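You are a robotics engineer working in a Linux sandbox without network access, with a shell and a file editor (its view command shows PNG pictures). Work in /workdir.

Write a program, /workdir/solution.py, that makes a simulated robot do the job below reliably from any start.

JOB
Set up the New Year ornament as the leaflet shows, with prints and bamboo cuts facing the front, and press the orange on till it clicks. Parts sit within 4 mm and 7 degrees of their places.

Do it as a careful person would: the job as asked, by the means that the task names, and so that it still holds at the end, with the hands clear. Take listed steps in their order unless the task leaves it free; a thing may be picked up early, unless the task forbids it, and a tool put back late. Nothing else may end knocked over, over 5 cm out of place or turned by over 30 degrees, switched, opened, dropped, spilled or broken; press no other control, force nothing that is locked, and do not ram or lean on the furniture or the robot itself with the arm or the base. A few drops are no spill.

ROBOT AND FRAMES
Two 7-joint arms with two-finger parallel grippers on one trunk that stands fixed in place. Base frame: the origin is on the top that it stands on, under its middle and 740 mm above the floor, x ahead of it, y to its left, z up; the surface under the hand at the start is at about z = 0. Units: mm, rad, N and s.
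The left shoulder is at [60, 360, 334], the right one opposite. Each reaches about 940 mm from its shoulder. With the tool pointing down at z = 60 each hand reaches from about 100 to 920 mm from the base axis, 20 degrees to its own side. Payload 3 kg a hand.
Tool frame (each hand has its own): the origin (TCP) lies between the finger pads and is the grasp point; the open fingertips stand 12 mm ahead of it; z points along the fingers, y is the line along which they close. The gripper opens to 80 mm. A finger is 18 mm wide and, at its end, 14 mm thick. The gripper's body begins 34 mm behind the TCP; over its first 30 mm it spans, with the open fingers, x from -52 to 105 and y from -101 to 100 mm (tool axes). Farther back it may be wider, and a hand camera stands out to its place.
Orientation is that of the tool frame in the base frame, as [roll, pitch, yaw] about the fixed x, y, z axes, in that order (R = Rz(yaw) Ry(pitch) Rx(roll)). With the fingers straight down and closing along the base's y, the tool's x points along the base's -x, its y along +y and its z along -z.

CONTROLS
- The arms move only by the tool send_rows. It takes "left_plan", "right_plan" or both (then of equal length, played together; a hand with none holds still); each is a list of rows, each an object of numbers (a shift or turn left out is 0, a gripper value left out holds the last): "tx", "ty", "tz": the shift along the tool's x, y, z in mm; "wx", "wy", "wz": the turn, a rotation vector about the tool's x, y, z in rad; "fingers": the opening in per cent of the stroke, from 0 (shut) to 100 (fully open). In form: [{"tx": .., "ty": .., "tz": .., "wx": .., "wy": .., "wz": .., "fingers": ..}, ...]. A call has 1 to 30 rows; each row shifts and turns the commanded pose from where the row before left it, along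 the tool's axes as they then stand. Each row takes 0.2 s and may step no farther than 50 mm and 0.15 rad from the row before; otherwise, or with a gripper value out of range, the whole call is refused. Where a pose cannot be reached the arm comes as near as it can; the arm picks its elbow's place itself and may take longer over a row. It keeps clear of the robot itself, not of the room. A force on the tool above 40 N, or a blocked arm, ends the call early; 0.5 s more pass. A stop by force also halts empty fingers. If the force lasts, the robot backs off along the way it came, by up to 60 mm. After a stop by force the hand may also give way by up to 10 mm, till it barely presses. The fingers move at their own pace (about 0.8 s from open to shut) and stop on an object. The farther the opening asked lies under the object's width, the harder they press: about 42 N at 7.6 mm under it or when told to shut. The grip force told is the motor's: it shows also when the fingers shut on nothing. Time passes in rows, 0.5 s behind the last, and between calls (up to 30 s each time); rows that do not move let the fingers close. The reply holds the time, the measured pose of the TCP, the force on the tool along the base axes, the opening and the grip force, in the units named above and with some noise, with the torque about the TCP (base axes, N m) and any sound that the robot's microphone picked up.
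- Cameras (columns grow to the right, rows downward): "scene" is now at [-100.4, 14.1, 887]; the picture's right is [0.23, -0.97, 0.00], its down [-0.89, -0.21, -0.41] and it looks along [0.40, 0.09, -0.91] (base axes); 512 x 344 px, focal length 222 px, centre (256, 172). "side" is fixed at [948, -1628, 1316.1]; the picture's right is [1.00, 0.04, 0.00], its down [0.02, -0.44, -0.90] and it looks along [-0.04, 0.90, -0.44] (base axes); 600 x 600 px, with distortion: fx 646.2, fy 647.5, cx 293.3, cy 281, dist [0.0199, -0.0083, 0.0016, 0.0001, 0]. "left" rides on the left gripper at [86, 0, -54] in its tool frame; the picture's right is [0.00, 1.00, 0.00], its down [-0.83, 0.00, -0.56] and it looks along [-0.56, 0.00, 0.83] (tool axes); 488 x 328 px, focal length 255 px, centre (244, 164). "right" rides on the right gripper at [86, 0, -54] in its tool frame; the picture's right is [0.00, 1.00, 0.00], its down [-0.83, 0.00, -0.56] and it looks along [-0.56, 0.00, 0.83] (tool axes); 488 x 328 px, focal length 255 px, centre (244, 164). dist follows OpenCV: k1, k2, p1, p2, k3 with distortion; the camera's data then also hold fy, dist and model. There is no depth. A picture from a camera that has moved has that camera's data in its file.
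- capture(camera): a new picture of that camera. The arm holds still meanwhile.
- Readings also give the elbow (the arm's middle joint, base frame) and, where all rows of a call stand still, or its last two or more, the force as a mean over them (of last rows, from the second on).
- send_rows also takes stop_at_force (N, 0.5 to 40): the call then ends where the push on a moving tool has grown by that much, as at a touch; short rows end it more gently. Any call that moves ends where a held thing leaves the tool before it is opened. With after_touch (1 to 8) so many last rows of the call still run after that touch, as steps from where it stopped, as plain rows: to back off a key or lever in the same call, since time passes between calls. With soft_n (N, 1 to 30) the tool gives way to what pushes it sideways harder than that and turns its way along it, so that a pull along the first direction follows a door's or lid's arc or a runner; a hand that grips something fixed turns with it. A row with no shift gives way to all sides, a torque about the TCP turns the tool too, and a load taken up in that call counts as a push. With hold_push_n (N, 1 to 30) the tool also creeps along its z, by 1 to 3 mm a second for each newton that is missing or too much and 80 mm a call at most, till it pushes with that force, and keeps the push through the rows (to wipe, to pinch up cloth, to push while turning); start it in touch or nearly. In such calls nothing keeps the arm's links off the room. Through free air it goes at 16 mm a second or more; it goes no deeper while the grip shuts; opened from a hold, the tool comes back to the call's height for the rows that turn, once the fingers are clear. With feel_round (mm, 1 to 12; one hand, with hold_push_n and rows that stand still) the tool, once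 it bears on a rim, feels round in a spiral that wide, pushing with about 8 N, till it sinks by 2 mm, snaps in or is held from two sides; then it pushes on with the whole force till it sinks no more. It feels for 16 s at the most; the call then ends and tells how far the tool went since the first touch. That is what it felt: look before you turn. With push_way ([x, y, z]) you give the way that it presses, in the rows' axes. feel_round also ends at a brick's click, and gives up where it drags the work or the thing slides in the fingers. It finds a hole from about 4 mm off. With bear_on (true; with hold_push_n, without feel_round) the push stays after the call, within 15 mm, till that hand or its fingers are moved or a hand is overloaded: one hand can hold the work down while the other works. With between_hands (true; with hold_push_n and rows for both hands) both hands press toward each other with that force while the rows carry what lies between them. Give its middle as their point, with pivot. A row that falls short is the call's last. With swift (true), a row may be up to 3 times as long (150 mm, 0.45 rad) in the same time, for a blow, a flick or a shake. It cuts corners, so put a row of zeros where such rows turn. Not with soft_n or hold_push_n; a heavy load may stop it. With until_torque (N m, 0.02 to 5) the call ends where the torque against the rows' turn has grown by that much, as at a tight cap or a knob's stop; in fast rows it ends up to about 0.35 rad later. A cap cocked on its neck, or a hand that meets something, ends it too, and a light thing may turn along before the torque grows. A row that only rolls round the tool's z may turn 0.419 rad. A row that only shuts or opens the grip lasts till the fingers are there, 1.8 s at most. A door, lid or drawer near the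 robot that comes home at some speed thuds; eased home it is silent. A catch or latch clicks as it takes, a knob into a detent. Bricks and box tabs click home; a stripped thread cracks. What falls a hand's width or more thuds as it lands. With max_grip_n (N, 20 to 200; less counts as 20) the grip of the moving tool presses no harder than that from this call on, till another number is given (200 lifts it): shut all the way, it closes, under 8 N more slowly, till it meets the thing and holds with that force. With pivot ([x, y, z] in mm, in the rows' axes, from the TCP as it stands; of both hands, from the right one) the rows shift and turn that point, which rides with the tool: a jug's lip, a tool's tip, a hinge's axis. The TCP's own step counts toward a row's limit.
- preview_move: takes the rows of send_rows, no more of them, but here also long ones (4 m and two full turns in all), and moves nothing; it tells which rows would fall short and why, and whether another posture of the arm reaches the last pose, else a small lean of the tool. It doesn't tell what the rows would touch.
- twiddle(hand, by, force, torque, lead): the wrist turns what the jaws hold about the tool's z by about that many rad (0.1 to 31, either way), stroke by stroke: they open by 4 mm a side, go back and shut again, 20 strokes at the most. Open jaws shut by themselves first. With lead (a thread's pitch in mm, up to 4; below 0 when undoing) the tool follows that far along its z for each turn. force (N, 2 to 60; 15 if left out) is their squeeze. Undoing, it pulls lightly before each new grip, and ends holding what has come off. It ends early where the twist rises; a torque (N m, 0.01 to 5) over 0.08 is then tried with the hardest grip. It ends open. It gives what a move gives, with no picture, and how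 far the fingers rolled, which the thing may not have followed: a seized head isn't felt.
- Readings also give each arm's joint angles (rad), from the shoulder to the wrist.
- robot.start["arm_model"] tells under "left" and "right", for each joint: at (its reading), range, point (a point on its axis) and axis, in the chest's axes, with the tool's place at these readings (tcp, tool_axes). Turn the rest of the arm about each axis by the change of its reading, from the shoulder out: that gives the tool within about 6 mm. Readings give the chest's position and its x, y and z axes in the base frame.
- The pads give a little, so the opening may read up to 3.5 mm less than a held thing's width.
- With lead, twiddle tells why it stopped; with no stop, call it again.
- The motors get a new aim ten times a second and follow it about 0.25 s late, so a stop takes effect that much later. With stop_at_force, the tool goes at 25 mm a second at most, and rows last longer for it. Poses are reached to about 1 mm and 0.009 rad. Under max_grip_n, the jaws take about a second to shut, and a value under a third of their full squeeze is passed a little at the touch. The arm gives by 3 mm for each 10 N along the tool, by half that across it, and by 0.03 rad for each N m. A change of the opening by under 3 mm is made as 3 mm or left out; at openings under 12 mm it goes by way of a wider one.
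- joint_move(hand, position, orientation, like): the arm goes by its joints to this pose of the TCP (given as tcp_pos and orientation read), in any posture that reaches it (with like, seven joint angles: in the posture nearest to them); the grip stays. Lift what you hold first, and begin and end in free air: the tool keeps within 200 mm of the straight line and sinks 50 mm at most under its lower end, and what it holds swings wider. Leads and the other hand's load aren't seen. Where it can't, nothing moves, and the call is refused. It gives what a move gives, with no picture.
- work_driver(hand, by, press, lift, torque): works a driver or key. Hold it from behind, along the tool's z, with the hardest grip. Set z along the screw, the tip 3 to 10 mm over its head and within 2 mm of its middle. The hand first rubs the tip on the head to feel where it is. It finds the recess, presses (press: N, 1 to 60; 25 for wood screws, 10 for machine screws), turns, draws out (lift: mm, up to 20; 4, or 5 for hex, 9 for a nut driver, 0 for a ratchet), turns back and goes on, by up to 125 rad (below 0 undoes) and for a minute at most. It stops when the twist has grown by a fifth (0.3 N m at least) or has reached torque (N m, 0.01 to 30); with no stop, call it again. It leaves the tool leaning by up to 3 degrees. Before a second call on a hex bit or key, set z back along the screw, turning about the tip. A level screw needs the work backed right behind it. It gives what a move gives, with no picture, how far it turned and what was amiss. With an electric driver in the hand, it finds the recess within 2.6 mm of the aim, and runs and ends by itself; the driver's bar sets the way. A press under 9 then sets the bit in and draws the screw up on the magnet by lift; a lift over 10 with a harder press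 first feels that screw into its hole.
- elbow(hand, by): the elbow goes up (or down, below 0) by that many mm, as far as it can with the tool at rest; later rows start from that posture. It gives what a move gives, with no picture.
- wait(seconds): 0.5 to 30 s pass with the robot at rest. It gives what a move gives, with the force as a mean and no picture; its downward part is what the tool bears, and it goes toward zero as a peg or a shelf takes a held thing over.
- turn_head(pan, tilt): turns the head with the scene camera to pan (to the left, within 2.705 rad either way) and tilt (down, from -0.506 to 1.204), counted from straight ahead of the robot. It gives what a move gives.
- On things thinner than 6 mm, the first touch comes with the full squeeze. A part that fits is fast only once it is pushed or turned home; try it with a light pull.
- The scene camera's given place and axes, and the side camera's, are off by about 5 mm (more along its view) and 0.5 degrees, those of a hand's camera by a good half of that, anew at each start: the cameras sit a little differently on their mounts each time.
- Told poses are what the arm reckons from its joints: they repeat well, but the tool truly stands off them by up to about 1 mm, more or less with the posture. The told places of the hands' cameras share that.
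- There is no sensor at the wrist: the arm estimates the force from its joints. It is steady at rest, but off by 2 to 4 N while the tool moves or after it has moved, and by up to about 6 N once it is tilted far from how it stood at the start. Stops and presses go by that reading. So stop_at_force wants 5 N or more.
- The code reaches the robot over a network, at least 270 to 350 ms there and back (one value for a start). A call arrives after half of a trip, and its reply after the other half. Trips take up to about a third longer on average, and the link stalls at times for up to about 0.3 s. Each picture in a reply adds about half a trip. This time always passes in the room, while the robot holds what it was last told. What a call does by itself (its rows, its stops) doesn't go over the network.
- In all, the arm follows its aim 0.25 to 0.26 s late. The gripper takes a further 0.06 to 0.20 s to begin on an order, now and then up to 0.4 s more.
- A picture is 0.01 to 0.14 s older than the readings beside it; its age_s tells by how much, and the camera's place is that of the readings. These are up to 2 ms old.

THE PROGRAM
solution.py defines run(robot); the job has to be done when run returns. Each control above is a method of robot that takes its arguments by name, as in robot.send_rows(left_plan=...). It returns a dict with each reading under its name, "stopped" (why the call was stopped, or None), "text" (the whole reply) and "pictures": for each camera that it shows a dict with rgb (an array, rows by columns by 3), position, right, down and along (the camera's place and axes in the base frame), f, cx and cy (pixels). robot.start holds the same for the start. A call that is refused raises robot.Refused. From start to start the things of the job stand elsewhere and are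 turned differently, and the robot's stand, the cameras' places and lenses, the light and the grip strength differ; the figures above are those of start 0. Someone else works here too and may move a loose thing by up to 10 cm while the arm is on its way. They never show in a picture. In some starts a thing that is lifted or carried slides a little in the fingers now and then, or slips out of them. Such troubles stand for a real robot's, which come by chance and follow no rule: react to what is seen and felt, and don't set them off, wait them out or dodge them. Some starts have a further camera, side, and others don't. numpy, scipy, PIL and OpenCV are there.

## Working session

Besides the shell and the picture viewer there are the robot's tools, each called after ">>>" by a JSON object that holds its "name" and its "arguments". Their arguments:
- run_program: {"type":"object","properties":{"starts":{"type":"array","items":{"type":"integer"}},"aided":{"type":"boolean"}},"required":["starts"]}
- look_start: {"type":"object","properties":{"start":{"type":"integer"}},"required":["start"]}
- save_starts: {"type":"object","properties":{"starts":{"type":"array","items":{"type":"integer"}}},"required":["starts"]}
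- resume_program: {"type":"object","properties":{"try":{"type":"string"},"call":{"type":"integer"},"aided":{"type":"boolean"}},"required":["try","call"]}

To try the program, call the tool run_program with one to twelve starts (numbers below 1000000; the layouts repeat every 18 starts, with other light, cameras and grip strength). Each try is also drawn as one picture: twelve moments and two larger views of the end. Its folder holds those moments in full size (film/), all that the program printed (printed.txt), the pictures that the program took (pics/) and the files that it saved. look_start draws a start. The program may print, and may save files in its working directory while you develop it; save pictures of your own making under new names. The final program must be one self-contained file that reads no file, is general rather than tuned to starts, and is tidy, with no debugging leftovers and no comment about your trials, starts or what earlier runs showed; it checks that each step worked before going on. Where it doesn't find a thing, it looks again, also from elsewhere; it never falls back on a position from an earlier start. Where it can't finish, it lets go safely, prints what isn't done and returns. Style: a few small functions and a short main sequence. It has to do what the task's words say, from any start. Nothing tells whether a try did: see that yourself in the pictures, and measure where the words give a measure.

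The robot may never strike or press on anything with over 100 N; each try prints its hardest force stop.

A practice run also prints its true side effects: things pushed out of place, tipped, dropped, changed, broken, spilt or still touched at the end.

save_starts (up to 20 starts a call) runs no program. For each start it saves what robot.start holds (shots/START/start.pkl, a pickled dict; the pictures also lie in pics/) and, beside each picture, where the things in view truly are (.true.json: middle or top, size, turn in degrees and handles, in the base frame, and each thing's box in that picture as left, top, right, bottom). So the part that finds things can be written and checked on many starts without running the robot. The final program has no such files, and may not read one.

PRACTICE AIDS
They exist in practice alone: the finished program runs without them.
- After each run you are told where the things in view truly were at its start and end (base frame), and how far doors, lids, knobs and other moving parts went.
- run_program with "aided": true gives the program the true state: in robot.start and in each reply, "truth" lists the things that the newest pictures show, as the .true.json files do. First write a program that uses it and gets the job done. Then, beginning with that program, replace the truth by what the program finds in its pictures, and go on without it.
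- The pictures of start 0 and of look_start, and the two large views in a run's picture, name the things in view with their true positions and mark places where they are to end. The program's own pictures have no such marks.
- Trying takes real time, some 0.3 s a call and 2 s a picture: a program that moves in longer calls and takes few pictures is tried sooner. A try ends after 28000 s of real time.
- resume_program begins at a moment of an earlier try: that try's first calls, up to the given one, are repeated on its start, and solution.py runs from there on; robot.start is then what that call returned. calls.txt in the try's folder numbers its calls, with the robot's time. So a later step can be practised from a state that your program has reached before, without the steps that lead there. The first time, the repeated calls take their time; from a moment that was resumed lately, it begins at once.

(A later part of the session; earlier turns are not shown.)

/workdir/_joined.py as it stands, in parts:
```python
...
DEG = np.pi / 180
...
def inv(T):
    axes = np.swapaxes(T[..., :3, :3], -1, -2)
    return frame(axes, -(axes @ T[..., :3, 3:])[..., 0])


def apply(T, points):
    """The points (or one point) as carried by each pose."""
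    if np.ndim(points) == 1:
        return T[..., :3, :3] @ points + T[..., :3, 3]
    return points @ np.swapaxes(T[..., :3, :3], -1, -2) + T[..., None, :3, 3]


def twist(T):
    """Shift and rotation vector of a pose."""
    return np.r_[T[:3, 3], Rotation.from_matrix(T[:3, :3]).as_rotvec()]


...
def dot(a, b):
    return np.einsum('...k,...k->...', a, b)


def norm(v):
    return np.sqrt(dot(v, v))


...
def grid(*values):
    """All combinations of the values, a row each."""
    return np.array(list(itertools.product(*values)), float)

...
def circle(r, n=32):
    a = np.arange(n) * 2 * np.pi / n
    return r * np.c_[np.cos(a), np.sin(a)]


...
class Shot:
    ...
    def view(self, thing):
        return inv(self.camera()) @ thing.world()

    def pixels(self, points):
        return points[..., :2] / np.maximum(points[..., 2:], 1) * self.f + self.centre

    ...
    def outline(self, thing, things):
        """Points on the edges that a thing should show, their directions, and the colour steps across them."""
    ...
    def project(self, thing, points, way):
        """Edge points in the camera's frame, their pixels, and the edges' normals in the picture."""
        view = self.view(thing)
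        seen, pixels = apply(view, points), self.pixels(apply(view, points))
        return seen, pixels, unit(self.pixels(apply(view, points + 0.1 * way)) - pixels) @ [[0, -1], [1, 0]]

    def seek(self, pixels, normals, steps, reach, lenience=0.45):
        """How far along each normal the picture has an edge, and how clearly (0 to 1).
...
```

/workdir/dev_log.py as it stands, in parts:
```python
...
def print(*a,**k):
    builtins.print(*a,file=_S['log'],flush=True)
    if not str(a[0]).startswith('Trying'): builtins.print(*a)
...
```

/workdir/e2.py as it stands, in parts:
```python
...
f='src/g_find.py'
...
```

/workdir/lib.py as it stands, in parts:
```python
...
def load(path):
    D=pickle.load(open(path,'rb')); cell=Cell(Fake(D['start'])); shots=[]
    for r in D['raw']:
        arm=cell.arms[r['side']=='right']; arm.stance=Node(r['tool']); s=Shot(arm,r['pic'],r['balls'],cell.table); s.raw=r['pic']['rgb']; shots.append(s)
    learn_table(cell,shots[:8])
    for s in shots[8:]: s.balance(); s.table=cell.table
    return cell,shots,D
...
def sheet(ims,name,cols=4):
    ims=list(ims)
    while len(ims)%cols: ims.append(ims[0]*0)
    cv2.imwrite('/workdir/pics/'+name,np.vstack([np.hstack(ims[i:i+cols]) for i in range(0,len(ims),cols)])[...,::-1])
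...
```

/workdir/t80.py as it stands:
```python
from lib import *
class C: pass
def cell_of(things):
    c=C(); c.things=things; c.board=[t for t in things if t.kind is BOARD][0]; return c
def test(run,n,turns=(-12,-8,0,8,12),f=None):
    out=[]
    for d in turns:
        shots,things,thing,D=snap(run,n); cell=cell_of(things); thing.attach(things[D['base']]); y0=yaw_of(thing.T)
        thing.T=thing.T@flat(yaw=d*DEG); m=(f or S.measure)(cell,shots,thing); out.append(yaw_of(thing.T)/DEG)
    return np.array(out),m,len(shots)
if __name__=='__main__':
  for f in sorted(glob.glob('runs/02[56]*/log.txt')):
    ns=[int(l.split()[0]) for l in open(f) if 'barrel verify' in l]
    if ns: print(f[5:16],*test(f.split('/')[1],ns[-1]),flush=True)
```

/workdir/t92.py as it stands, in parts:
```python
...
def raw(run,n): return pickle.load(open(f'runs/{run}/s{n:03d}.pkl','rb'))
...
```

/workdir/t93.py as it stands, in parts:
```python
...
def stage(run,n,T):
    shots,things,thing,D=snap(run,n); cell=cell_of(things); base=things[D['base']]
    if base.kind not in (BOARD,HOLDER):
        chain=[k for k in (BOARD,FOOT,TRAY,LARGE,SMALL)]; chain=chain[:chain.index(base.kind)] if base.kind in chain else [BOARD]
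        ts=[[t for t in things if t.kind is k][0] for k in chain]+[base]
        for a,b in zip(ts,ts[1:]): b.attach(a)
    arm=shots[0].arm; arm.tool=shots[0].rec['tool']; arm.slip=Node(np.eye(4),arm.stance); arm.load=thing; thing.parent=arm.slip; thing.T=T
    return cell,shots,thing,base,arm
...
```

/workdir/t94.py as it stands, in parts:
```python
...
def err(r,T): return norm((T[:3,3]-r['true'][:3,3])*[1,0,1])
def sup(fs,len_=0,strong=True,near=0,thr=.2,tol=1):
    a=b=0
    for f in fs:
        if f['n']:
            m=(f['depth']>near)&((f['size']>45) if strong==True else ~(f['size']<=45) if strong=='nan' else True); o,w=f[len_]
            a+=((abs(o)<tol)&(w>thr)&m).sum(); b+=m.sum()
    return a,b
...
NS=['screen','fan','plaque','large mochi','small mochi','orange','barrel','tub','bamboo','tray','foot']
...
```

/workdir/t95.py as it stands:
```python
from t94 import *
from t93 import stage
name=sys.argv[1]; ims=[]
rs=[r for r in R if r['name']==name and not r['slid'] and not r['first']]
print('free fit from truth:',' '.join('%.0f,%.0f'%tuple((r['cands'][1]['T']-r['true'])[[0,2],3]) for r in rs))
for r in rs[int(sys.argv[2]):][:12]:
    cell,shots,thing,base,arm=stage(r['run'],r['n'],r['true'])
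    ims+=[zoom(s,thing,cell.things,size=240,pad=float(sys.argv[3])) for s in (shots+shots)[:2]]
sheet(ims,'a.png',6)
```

View /workdir/pics/a.png

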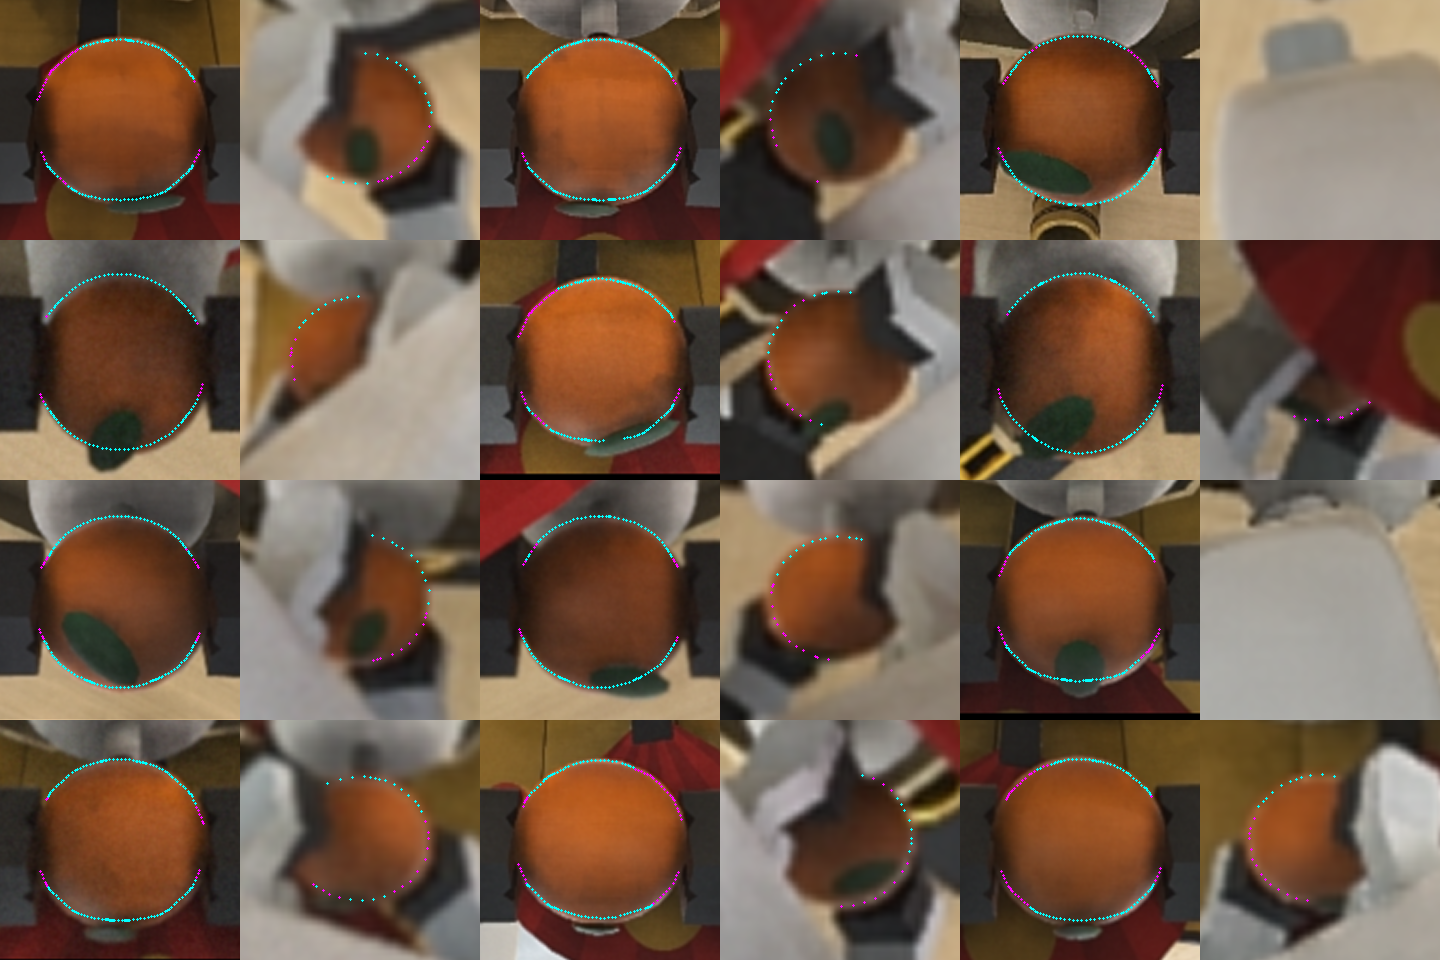

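```bash
cd /workdir && export OMP_NUM_THREADS=1 OPENBLAS_NUM_THREADS=1 && cat > t96.py <<'E'
from t94 import *
from t93 import stage
for name in NS:
    for first in (True,False):
        rs=[r for r in R if r['name']==name and not r['slid'] and r['first']==first]
        d=np.array([np.r_[(r['cands'][1]['T']-r['true'])[[0,2],3],twist(r['cands'][1]['T']@inv(r['true']))[4]/DEG] for r in rs])
        print('%-12s'%name if first else '',np.median(d,0).round(1),'mad',np.median(abs(d-np.median(d,0)),0).round(1),end='' if first else '\n')
for name in ('orange','small mochi','large mochi','barrel','tub'):
    A=[]
    for r in [r for r in R if r['name']==name and not r['slid']]:
        cell,shots,thing,base,arm=stage(r['run'],r['n'],r['cands'][0]['T']); s=shots[0]
        p,w,st=s.outline(thing,cell.things)
        if not len(p): continue
        sn,px,nm=s.project(thing,p,w); o,wt=s.seek(px,nm,st,3,lenience=.8); c=s.pixels(apply(s.view(thing),thing.shape.middle))
        m=(wt>.5)&(norm(p[:,:2])>(6 if name!='orange' else 0)); A.append(np.c_[p[:,2],norm(p[:,:2]),o*np.sign(dot(px-c,nm))*sn[:,2]/s.f][m])
    A=np.vstack(A); b=(A[:,0]/2).round()*2
    print(name,' '.join('%d:%.2f'%(z,np.median(A[b==z,2])) for z in np.unique(b) if (b==z).sum()>40))
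E
python t96.py
```

```text
screen       [ 0.2 -0.1 -0.3] mad [0.5 1.8 0.2] [ 0.4 -0.4 -0.1] mad [0.4 0.4 0.1]
fan          [ 3.5 -0.9  1.3] mad [0.9 0.6 0.3] [ 0.1 -0.6 -0.1] mad [0.4 0.3 0.2]
plaque       [-0.9  0.5 -0. ] mad [0.3 0.4 0.4] [-0.5 -0.  -0.2] mad [0.5 0.3 0.4]
large mochi  [-0.1 -0.2 -0.1] mad [0.1 0.1 0.4] [-0.1 -0.2 -0.2] mad [0.1 0.1 0.4]
small mochi  [ 0.3 -0.1  0.4] mad [0.4 0.2 0.7] [ 0.2 -0.1 -0.1] mad [0.3 0.2 0.4]
orange       [ 1.5 -1.2 -0. ] mad [0.6 0.4 0. ] [ 2.1 -1.2 -0. ] mad [0.8 0.4 0. ]
barrel       [ 0.1 -0.2  0.2] mad [0.3 0.2 0.2] [ 0.6 -0.3  0.4] mad [0.4 0.2 0.1]
tub          [-0.3  0.1 -0. ] mad [0.2 0.1 0.1] [-0.3  0.1 -0.1] mad [0.2 0.2 0.1]
bamboo       [0.2 0.  0.1] mad [0.2 0.2 0.1] [ 0.1 -0.1  0. ] mad [0.2 0.2 0.1]
tray         [ 0.1 -0.   0.1] mad [0.1 0.2 0.1] [0.1 0.  0.1] mad [0.2 0.2 0.1]
foot         [ 0.3 -0.   0.2] mad [0.1 0.  0.1] [ 0.2 -0.   0.2] mad [0.1 0.  0.1]
orange 0:0.34 2:0.36 4:0.33 6:0.14 8:0.44 10:0.37 12:0.16 16:0.21 18:0.22 20:0.14 22:0.26 24:0.34
small mochi 0:0.27 2:-0.03 4:0.05 6:-0.05 8:0.18 10:0.13 12:0.01 14:0.09 16:0.03 18:0.02 20:-0.17 22:0.02
large mochi 2:-0.11 4:0.20 6:-0.02 8:0.21 10:0.24 12:0.17 14:-0.00 16:0.00 18:0.00 20:0.12 22:0.02 24:0.31 26:-0.03
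barrel 0:0.38 2:0.61 4:0.39 6:0.09 8:-0.09 10:-0.06 12:-0.12 14:-0.04 16:-0.03 18:0.11 20:-0.01 22:0.04 24:0.11 26:-0.02 28:-0.08 30:-0.03 32:0.05 34:-0.05 36:0.05
tub 0:-0.18 2:0.30 4:0.25 6:0.19 8:0.09 10:-0.02 12:-0.04 14:-0.07 16:0.01 18:-0.16 26:-0.01 28:-0.02 34:-0.01
```

```bash
cd /workdir && export OMP_NUM_THREADS=1 OPENBLAS_NUM_THREADS=1 && cat > t97.py <<'E'
from t94 import *
def margins(fn,rs):
    """false: best wrong candidate over the first where nothing slid; true: best right candidate over the best other where it slid"""
    F,T=[],[]
    for r in rs:
        m=np.array([fn(c['f'],r) for c in r['cands']]); e=np.array([err(r,c['T']) for c in r['cands']])
        if not r['slid'] and (e>3).any(): F.append((m[e>3].max()-m[e<2].max(),r))
        if r['slid'] and (e<2).any() and (e>3).any(): T.append((m[e<2].max()-m[e>3].max(),r))
    return F,T
REAL={('026_start84','large mochi'),('026_start88','large mochi'),('027_start105','large mochi'),('025_start63','tray'),('026_start73','tray'),('026_start86','tray'),('025_start74','tub'),('027_start105','tub')}
rs=[r for r in R if (r['run'],r['name']) not in REAL and not (r['first'] and r['name'] in('screen','fan'))]
def show(label,fn,v=0):
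    F,T=margins(fn,rs); f=np.array([x[0] for x in F]); t=np.array([x[0] for x in T]); sc=np.median(t)
    print('%-22s false>0: %2d/%d top %s | true<0: %2d/%d  <.25: %d  med %.2f'%(label,(f>0).sum(),len(f),(np.sort(f)[::-1][:8]/sc).round(2),(t<0).sum(),len(t),(t<.25*sc).sum(),sc))
    if v:
        print([(r['run'][:3]+r['run'][9:],r['n'],r['name'],round(float(x),2)) for x,r in sorted(F,key=lambda x:-x[0])[:v]])
        print([(r['run'][:3]+r['run'][9:],r['n'],r['name'],round(float(x),2)) for x,r in sorted(T,key=lambda x:x[0])[:v]])
def mk(per=False,cap=2,cw=1,common=False,**k):
    def fn(fs,r):
        f0=r['cands'][0]['f']
        def one(fs,f0):
            a,b=sup(fs,**k); area=sum(f['area'] for f in (f0 if common else fs))
            return a/(b+15)+cw*min(sum(f['score'] for f in fs)/(area+50),cap)/4
        return np.mean([one([f],[g]) for f,g in zip(fs,f0)]) if per else one(fs,f0)
    return fn
if __name__=='__main__':
  show('old',old,8)
  for k in [dict(per=True),dict(len_=.45),dict(strong=False),dict(len_=.45,strong=False),dict(near=55),dict(cap=9,common=True),dict(cw=0),dict(cw=.5),dict(thr=.4),dict(tol=.7),
      dict(per=True,len_=.45,strong=False),dict(per=True,len_=.45,strong=False,cap=9,common=True),dict(per=True,len_=.45,strong=False,cw=.5,cap=9,common=True),dict(per=True,len_=.45,strong='nan',cw=.5),dict(per=True,len_=.45,strong=False,cw=.5),dict(per=True,len_=.45,strong=False,cw=0)]:
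    show(','.join(f'{a[:3]}{b}'[:6] for a,b in k.items()),mk(**k))
E
python t97.py
```

```text
old                    false>0: 23/78 top [1.11 1.03 0.72 0.65 0.42 0.35 0.23 0.21] | true<0: 17/524  <.25: 47  med 0.60
[('02558', 156, 'plaque', 0.66), ('02558', 157, 'plaque', 0.61), ('027104', 18, 'screen', 0.43), ('027107', 47, 'fan', 0.39), ('02796', 69, 'orange', 0.25), ('02685', 74, 'orange', 0.21), ('027104', 59, 'small mochi', 0.14), ('027107', 57, 'small mochi', 0.12)]
[('027107', 57, 'small mochi', -0.15), ('02795', 107, 'orange', -0.11), ('02689', 56, 'small mochi', -0.11), ('02679', 74, 'orange', -0.11), ('02795', 192, 'plaque', -0.07), ('02683', 147, 'plaque', -0.07), ('02563', 90, 'orange', -0.04), ('02673', 112, 'tub', -0.04)]
perTru                 false>0: 22/78 top [1.23 0.95 0.88 0.46 0.44 0.38 0.26 0.23] | true<0: 18/524  <.25: 51  med 0.54
len0.4                 false>0: 24/78 top [1.21 0.93 0.66 0.64 0.48 0.4  0.35 0.31] | true<0: 11/524  <.25: 31  med 0.64
strFal                 false>0: 22/78 top [1.15 1.02 0.72 0.51 0.48 0.47 0.2  0.15] | true<0:  9/524  <.25: 33  med 0.54
len0.4,strFal          false>0: 26/78 top [1.23 0.96 0.74 0.59 0.46 0.39 0.37 0.35] | true<0:  6/524  <.25: 26  med 0.56
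nea55                  false>0: 23/78 top [1.12 1.04 0.74 0.65 0.42 0.35 0.23 0.21] | true<0: 17/524  <.25: 46  med 0.59
cap9,comTru            false>0: 25/78 top [1.11 1.04 0.69 0.6  0.41 0.38 0.28 0.24] | true<0: 15/524  <.25: 47  med 0.60
cw0                    false>0: 24/78 top [1.06 1.01 0.91 0.56 0.54 0.52 0.35 0.33] | true<0: 14/524  <.25: 52  med 0.46
cw0.5                  false>0: 27/78 top [1.06 1.   0.78 0.59 0.47 0.41 0.26 0.23] | true<0: 14/524  <.25: 46  med 0.54
thr0.4                 false>0: 24/78 top [0.98 0.87 0.71 0.7  0.34 0.33 0.18 0.17] | true<0: 14/524  <.25: 45  med 0.61
tol0.7                 false>0: 21/78 top [1.15 1.08 0.83 0.72 0.66 0.45 0.37 0.25] | true<0: 11/524  <.25: 40  med 0.59
perTru,len0.4,strFal   false>0: 17/78 top [1.3  0.94 0.91 0.62 0.37 0.31 0.27 0.22] | true<0:  6/524  <.25: 28  med 0.53
perTru,len0.4,strFal,cap9,comTru false>0: 17/78 top [1.3  0.9  0.9  0.65 0.46 0.33 0.26 0.24] | true<0: 15/524  <.25: 35  med 0.54
perTru,len0.4,strFal,cw0.5,cap9,comTru false>0: 17/78 top [1.3  0.9  0.8  0.76 0.5  0.43 0.29 0.28] | true<0: 13/524  <.25: 27  med 0.47
perTru,len0.4,strnan,cw0.5 false>0: 16/78 top [1.46 0.93 0.82 0.71 0.45 0.35 0.32 0.26] | true<0:  4/524  <.25: 21  med 0.49
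perTru,len0.4,strFal,cw0.5 false>0: 18/78 top [1.31 0.91 0.83 0.75 0.45 0.37 0.29 0.23] | true<0:  3/524  <.25: 16  med 0.46
perTru,len0.4,strFal,cw0 false>0: 18/78 top [1.31 0.92 0.91 0.68 0.58 0.55 0.42 0.32] | true<0:  3/524  <.25: 15  med 0.39
```

```bash
cd /workdir && export OMP_NUM_THREADS=1 OPENBLAS_NUM_THREADS=1 && cat > t98.py <<'E'
from t97 import *
fn=mk(per=True,len_=.45,strong=False,cw=.5); F,T=margins(fn,rs)
for x,r in sorted(F,key=lambda x:-x[0])[:16]:
    m=np.array([fn(c['f'],r) for c in r['cands']]); d=(r['cands'][m.argmax()]['T']@inv(r['true'])); up=r['up']
    print(r['run'],r['n'],r['name'],r['first'],(m*100).round(),'across %.1f down %.1f tilt %.1f'%(d[:3,3]@np.cross(Y,up),-d[:3,3]@up,twist(d)[4]/DEG))
print()
for r in R:
  if (r['run'],r['name']) in REAL and not r['slid']:
    m=np.array([fn(c['f'],r) for c in r['cands']]); d=(r['cands'][m.argmax()]['T']@inv(r['true'])); up=r['up']
    print(r['run'],r['n'],r['name'],r['first'],(m*100).round(),'across %.1f down %.1f tilt %.1f'%(d[:3,3]@np.cross(Y,up),-d[:3,3]@up,twist(d)[4]/DEG))
E
python t98.py
```

```text
025_start58 156 plaque True [31. 46. 90. 91. 90.] across 4.6 down 0.8 tilt 0.4
025_start58 157 plaque False [43. 57. 84. 83. 85.] across 3.9 down -0.1 tilt 0.7
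027_start107 47 fan False [55. 82. 93. 92. 80.] across -1.0 down 17.2 tilt 1.0
026_start85 74 orange True [ 68. 101. 101. 102. 102.] across -1.4 down -3.0 tilt -0.3
027_start95 51 fan False [37. 46. 57. 55. 57.] across 10.0 down 1.9 tilt -0.9
025_start60 69 orange True [67. 80. 85. 76. 92.] across -2.9 down -1.0 tilt -0.3
027_start95 191 plaque True [61. 74. 63. 59. 61.] across 4.0 down 4.4 tilt 2.9
027_start104 18 screen False [69. 73. 76. 79. 70.] across 4.9 down -1.7 tilt 0.0
027_start100 67 orange True [65. 75. 75. 75. 75.] across -2.8 down -1.0 tilt -0.3
025_start68 81 orange False [40. 50. 50. 49. 49.] across -3.2 down -1.4 tilt -0.0
026_start86 69 orange False [38. 46. 46. 47. 46.] across -3.3 down -1.4 tilt 0.2
026_start79 74 orange True [88. 95. 94. 96. 96.] across -3.2 down -1.3 tilt -0.3
025_start77 67 orange False [78. 85. 86. 83. 85.] across -2.8 down -1.2 tilt 0.3
027_start96 69 orange True [ 95. 105. 101. 101. 103.] across -2.4 down -1.2 tilt -0.0
027_start95 159 bamboo True [57. 60. 45. 44. 60.] across 3.5 down 16.1 tilt 3.1
026_start83 23 screen False [63. 63. 63. 63. 64.] across -3.8 down -0.8 tilt -0.3

027_start105 102 tub True [95. 98. 98. 98. 99.] across 0.6 down 0.1 tilt -0.0
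027_start105 104 tub False [ 99. 100. 100. 100. 100.] across 0.6 down 0.1 tilt -0.1
027_start105 48 large mochi True [41. 47. 92. 92. 94.] across -1.4 down 4.1 tilt 3.8
027_start105 50 large mochi False [41. 55. 83. 85. 81.] across -1.3 down 4.2 tilt 3.5
026_start88 36 large mochi True [85. 85. 59. 57. 58.] across -0.0 down 0.0 tilt 0.1
026_start88 38 large mochi False [81. 81. 81. 80. 81.] across 0.1 down 0.2 tilt 0.2
026_start86 27 tray True [ 55.  53. 116. 116. 116.] across -0.1 down 6.7 tilt 0.7
026_start86 29 tray False [ 49.  65. 108. 108. 108.] across -0.1 down 6.7 tilt 0.7
027_start105 112 tub True [ 51.  94. 103. 104. 104.] across -0.6 down 2.5 tilt 6.1
027_start105 113 tub False [ 66. 100. 100. 100. 100.] across -0.4 down 2.5 tilt 6.1
027_start105 38 large mochi True [116. 116. 116. 115. 116.] across 0.1 down -0.1 tilt -0.6
027_start105 40 large mochi False [85. 84. 84. 84. 83.] across 0.0 down -0.2 tilt -0.1
026_start84 47 large mochi True [82. 83. 54. 57. 83.] across -0.0 down 0.1 tilt 0.7
026_start84 49 large mochi False [86. 86. 86. 86. 85.] across -0.0 down -0.0 tilt 0.7
025_start74 82 tub True [ 98. 100. 100.  99. 100.] across 0.6 down -0.2 tilt -0.1
025_start74 83 tub False [88. 86. 87. 86. 86.] across 0.2 down -0.3 tilt -0.0
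```

```bash
cd /workdir && export OMP_NUM_THREADS=1 OPENBLAS_NUM_THREADS=1 && cat > t99.py <<'E'
from t94 import *
from t93 import stage
for name in ('fan','screen','plaque'):
    A=[]
    for r in [r for r in R if r['name']==name and not r['slid'] and r['first']]:
        cell,shots,thing,base,arm=stage(r['run'],r['n'],r['cands'][0]['T']); s=shots[0]
        p,w,st=s.outline(thing,cell.things)
        if not len(p) or s.rec['width']>8: continue
        sn,px,nm=s.project(thing,p,w); o,wt=s.seek(px,nm,st,4,lenience=.8); mm=o*sn[:,2]/s.f*dot(nm,s.view(thing)[:2,1])
        m=(wt>.5)&(abs(nm[:,0])>.9)&(sn[:,2]<90)
        A.append([np.median(mm[m&(p[:,1]*k>1)])*k for k in (1,-1)]+[r['cands'][0]['T'][1,3],sn[:,2].min(),s.rec['width']])
    print(name,len(A),np.nanmedian(A,0),np.nanstd(A,0))
E
python t99.py 2>/dev/null; python t95.py plaque 0 1.2 | cut -c1-300; python - <<'E'
from t94 import *
for r in R:
    if r['name']=='plaque' and r['slid'] and min(err(r,c['T']) for c in r['cands'])>2: print(r['run'],r['n'],r['first'],raw(r['run'],r['n'])['shots'][0]['width'],np.round([err(r,c['T']) for c in r['cands']],1))
E
```

```text
fan 36 [ 0.1   0.1  -0.   73.65  3.  ] [0.06 0.12 0.52 3.77 0.14]
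screen 36 [ 0.03  0.05  0.07 49.03  4.  ] [0.1  0.08 0.31 4.1  0.09]
plaque 0 nan nan
free fit from truth: -1,0 -0,-0 -0,-0 -1,0 -0,0 -1,-1 1,1 0,-0 -1,-0 -1,-0 1,-0 -1,0 -1,0 -5,-0 2,-0 1,-0 -1,0 -0,-0 0,0 -0,-0 -0,0 -1,0 -0,1 1,0 -2,1 1,-2 -1,0 -1,-0 0,-0 -0,1 -1,-0
026_start84 153 False 25.9 [10.5 11.8  9.1  6.5 11.7]
025_start66 152 False 25.9 [7.4 3.2 2.9 3.3 3.2]
025_start58 156 True 25.9 [11.1  8.4  8.1  5.7  7.9]
025_start58 157 False 25.9 [8.1 3.3 3.3 3.3 3.3]
027_start93 158 True 26.0 [5.5 4.6 3.9 4.7 4.4]
027_start93 159 False 26.0 [9.3 3.8 3.5 3.4 3.6]
026_start90 140 True 26.1 [10.3  9.9  2.5  2.9  2.9]
026_start85 143 True 26.0 [10.7 10.8  4.4  2.8  2.7]
026_start79 141 True 26.1 [10.8  9.5  3.6  3.3  3.9]
026_start79 143 False 26.1 [8.6 2.2 2.3 2.3 2.1]
026_start73 187 False 25.9 [ 8.9 10.  10.9  7.9  2.2]
025_start69 132 True 26.0 [11.2 10.6  2.9  3.1  3.1]
025_start64 131 False 26.0 [9.  2.4 3.  2.1 3. ]
025_start61 166 False 26.0 [10.5  3.8  3.   3.2  3.3]
025_start60 134 True 26.1 [8.1 3.  3.  2.8 2.3]
```

View /workdir/pics/a.png

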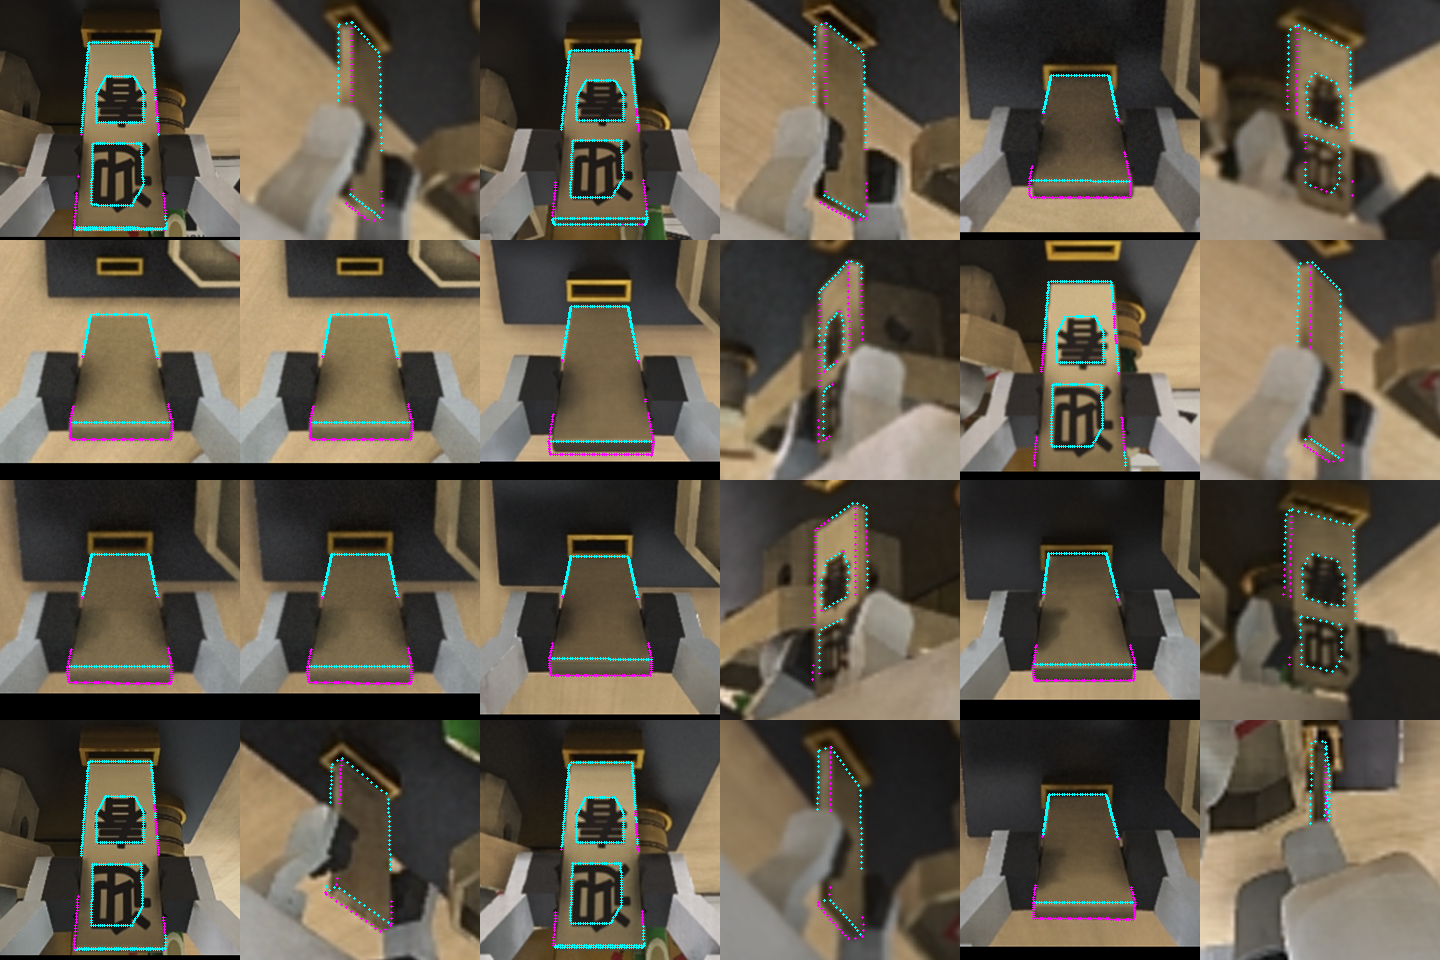

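```bash
cd /workdir && export OMP_NUM_THREADS=1 OPENBLAS_NUM_THREADS=1 && cat > t100.py <<'E'
from t94 import *
G={}
for r in R:
    if not r['slid'] and r['first'] and r['run']>'027':
        s=raw(r['run'],r['n'])['shots'][0]; G.setdefault((r['run'],s['side'][0]),[]).append((r['n'],r['name'][:3],r['cands'][0]['T'],r['true'],s['mount']))
for k,v in sorted(G.items()):
    print(k[0][9:],k[1],'mount',(v[0][4][:3,3]-[86,0,-54]).round(1),' '.join('%s %.1f'%(x[1],(x[2]@inv(x[3]))[1,3]) for x in sorted(v,key=lambda x:x[0])))
E
python t100.py
```

```text
100 l mount [-1.2  1.7  3.1] scr 0.3 tra 0.1 fan 0.1 sma 0.1 ora -0.1 tub 0.1 tub 0.1 pla 0.1
100 r mount [-1.5  0.9  2.6] lar 0.3 bam 0.3 bar 0.3
101 l mount [-0.   3.3  3.3] scr 0.0
101 r mount [ 2.1 -1.3 -2.1] lar -0.3 fan -0.4 sma -0.3 ora -0.1 bar -0.2 pla -0.2
102 l mount [-0.3 -2.9  2.1] fan 0.1 sma 0.1 pla 0.1
102 r mount [-4.6 -1.1  3.6] scr -0.1 lar 0.0 ora -0.1 bam -0.0 bar -0.1
104 l mount [-0.5  1.4  2.9] tra -0.1 lar -0.0
104 r mount [ 2.1 -2.  -6.2] foo -0.6 scr -0.4 fan -0.8 sma -0.7
105 l mount [-1.5 -2.  -2.3] fan 0.1 sma 0.1 tub 0.1 bam -0.0 bam 0.0
105 r mount [ 1.  -1.9  1.8] scr -0.0 lar 0.1 lar 0.2 ora 0.1 tub 0.2 bar 0.1 pla 0.1
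107 l mount [-1.2  1.2  3.2] fan -0.1 sma 0.2 ora 0.0 tub -0.0 bam 0.2
107 r mount [ 0.4  0.3 -4.4] foo 0.1 scr 0.2 tra 0.1 lar 0.1 ora 0.1 bar 0.1 pla 0.1
108 l mount [ 0.9 -0.2 -2.5] foo -0.1 fan -0.1 sma -0.2 tub -0.1
108 r mount [ 2.2 -0.  -4.3] scr 0.3 tra 0.5 lar 0.5 ora 0.4 bam 0.6 bar 0.4 pla 0.4
93 l mount [-3.2 -1.9 -1.3] tra -0.1 fan 0.0 ora -0.1 bam -0.1 bar -0.1 pla -0.0
93 r mount [1.7 1.3 1.7] foo -0.2 scr -0.0 lar -0.1 sma -0.1
94 l mount [ 0.8  2.2 -6.8] fan -0.2 ora -0.1 tub -0.2
94 r mount [-0.6  0.3 -3.4] foo 0.3 scr 0.2 tra 0.3 lar 0.4 sma 0.3 bam 0.3 bam 0.2 bar 0.3 pla 0.2
95 l mount [-1.1  0.3 -5.1] scr 1.2 tra 1.4 fan -1.2 bam 0.4 pla 1.3
95 r mount [ 0.5 -1.   0.9] lar 0.0 sma 0.0 ora 0.1 bar 0.2
96 l mount [ 0.2 -2.5  1.9] foo 0.1 tra 0.1 fan 0.1 sma 0.0 ora 0.1
96 r mount [-0.5 -1.1  1. ] scr -0.1 lar 0.1 tub 0.1 tub 0.1
99 l mount [-0.3  0.7  1.4] sma -0.0 tub -0.1 bam -0.1 bar -0.2
99 r mount [-3.3 -0.7  1.5] scr -0.1 lar 0.1 fan -0.1 ora -0.0 pla 0.1
```

```bash
cd /workdir && export OMP_NUM_THREADS=1 OPENBLAS_NUM_THREADS=1 && cat > t101.py <<'E'
from t92 import *
def first_pics(run,side,count=4):
    fs=[f for f in sorted(glob.glob(f'runs/{run}/pics/*_{side}.json'),key=lambda f:int(f.split('/')[-1].split('_')[0])) if '/000_' not in f][:count]
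    return [dict(json.load(open(f)),rgb=cv2.imread(f[:-4]+'png')[...,::-1].copy()) for f in fs]
def calib(run,side):
    for f in sorted(glob.glob(f'runs/{run}/s0*.pkl')):
        for s in pickle.load(open(f,'rb'))['shots']:
            if s['side']==side: return s['mount'],s['gain']
if __name__=='__main__':
    ims=[]
    for run,side in (('027_start99','left'),('027_start96','right')):
        P=first_pics(run,side); M,g=calib(run,side); p=P[0]; im=np.median([q['rgb'] for q in P],0)/g
        for sg in (-1,1):
            px=lambda q:(lambda c:c[...,:2]/c[...,2:]*p['f']+[p['cx']-.5,p['cy']-.5])(apply(inv(M),np.array(q,float)))
            u=px([5,sg*48,0]); k=7; A=np.array([[k,0,350-k*u[0]],[0,k,300-k*u[1]]]); z=cv2.warpAffine((255*(np.clip(im,0,255)/255)**.7).astype(np.uint8),A,(700,600),flags=cv2.INTER_CUBIC)
            for q in grid((-9,9),(sg*40,sg*54),(-8,0,12)):
                v=px(q)*k+A[:,2]; cv2.circle(z,(int(v[0]),int(v[1])),3,(0,255,255) if q[0]>0 else (255,0,255),-1)
            ims.append(z)
    sheet(ims,'a.png',2)
E
python t101.py
```

```text
(no output)
```

View /workdir/pics/a.png

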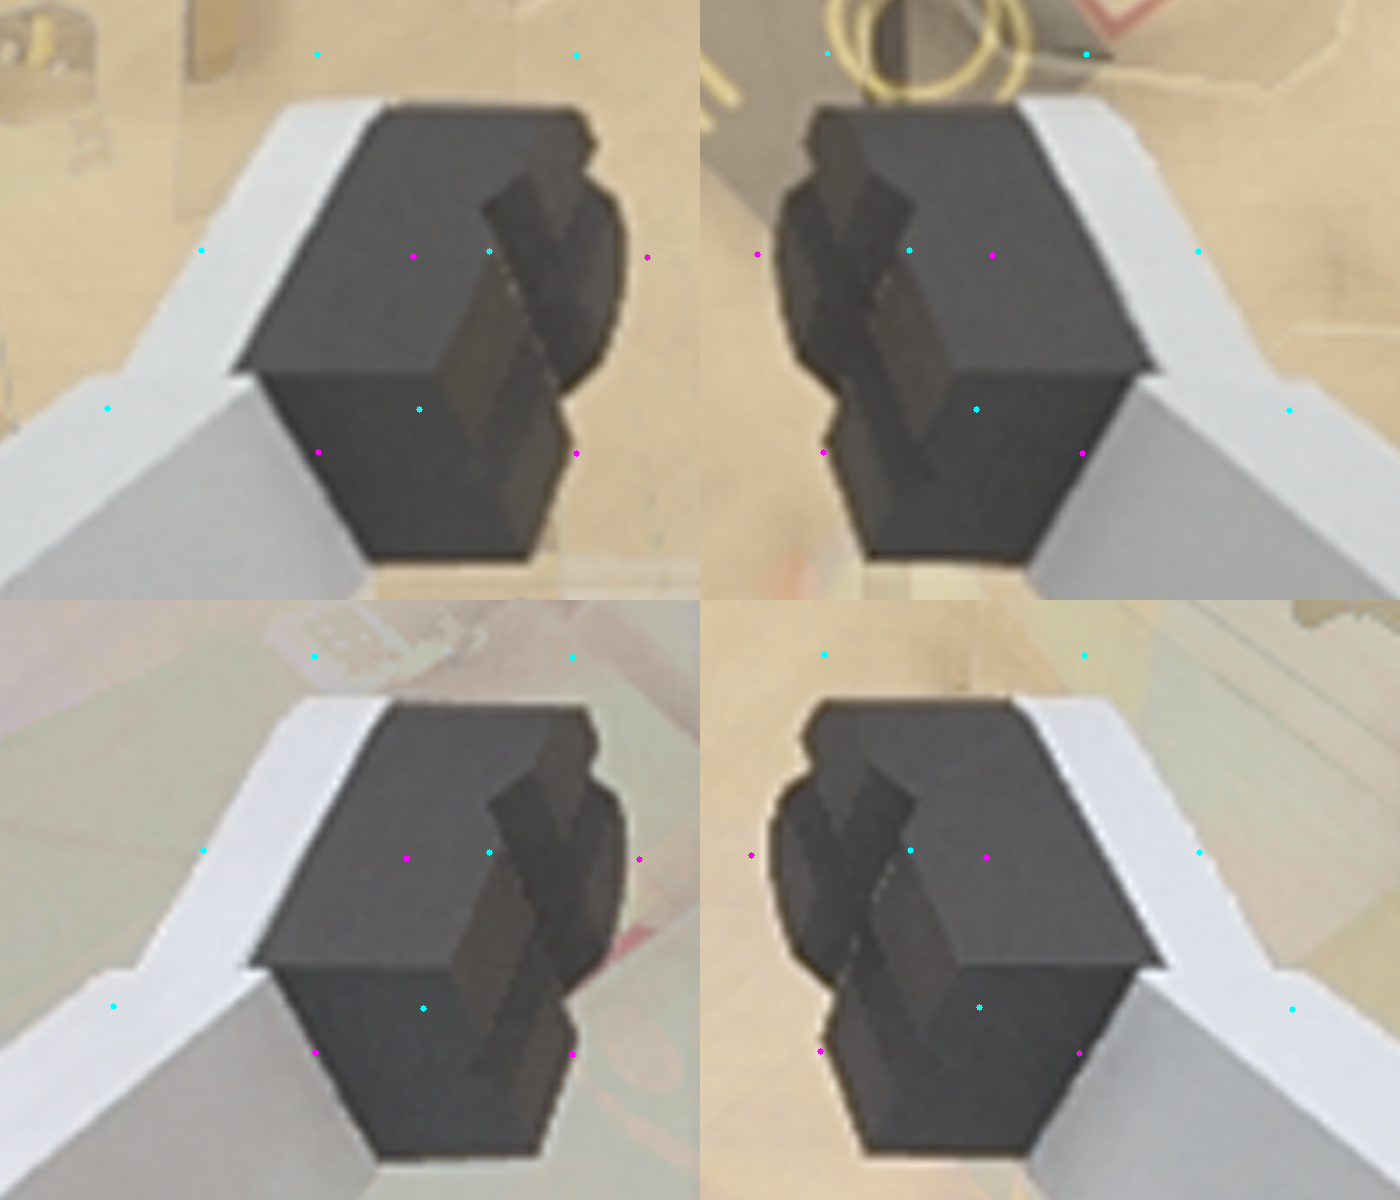

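```bash
cd /workdir && export OMP_NUM_THREADS=1 OPENBLAS_NUM_THREADS=1 && sed -n 1,58p src/b_shape.py && cat > t102.py <<'E'
from t101 import *
run,side='027_start99','left'; p=first_pics(run,side)[0]; M,g=calib(run,side); c=np.array([p['cx']-.5,p['cy']-.5])
q=apply(inv(M),np.array([5.,-48,0])); u=q[:2]/q[2]*p['f']+c
for z,x in (((388,106),9),((577,109),9),((528,561),-9),((368,563),-9),((243,360),9)):
    px=(np.array(z)-[350,300])/7+u; d=M[:3,:3]@np.r_[(px-c)/p['f'],1]; print(M[:3,3]+d*(x-M[0,3])/d[0])
E
python t102.py
```

```text
# ---------------------------------------------------------------- meshes and blocks

def circle(r, n=32):
    a = np.arange(n) * 2 * np.pi / n
    return r * np.c_[np.cos(a), np.sin(a)]


def arc(r, half_angle, n=13):
    """Points on a circle, left and right of its top."""
    a = np.linspace(half_angle, -half_angle, n)
    return r * np.c_[np.sin(a), np.cos(a)]


def rect(a, b):
    return np.array([[a, -b], [a, b], [-a, b], [-a, -b]], float)


def octagon(half, cut):
    corner = np.array([[half, half - cut], [half - cut, half]])
    return np.vstack([corner @ spin(Z, k * np.pi / 2)[:2, :2].T for k in range(4)])


def loft(*rows, at=np.eye(4)):
    """A skin over rows of (outline, height, colour up to the next outline), running out, up and in."""
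    points = np.array([np.c_[line, np.broadcast_to(z, len(line))] for line, z, _ in rows])
    return apply(at, points), np.array([colour for _, _, colour in rows[:-1]], float)


def lathe(*rows, at=np.eye(4), n=32):
    return loft(*[(circle(r, n), z, colour) for r, z, colour in rows], at=at)


def slab(line, low, high, side, top=None, at=np.eye(4)):
    top, hub = top or side, line * 0 + line.mean(0)
    return loft((hub, low, side), (line, low, side), (line, high, top), (hub, high, top), at=at)


def decal(line, z, colour, at):
    line = np.array(line, float)
    return loft((line, z, colour), (line * 0 + line.mean(0), z, colour), at=at)


def tube(outer, inner, low, high, side, top, inside, at=np.eye(4)):
    rows = (outer, low, side), (outer, high, top), (inner, high, inside), (inner, low, top), (outer, low, top)
    return loft(*rows, at=at)


def cast(faces, rays):
    """The nearest triangle along each ray from the origin, and 1 / its depth (0 for a miss)."""
    if not len(faces):
        return np.zeros(len(rays), int), np.zeros(len(rays))
    solve = np.linalg.inv(faces).transpose(2, 0, 1).astype(np.float32)
    a, b, c = rays.astype(np.float32) @ solve.transpose(0, 2, 1)
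    nearness = (a + b + c) * (np.minimum(np.minimum(a, b), c) >= 0)
    return nearness.argmax(1), nearness.max(1)


class Shape:
[  9.   -48.72   8.63]
[  9.   -38.73   8.49]
[ -9.   -40.51  -5.66]
[ -9.   -48.71  -5.8 ]
[  9.   -49.11  -5.66]
```

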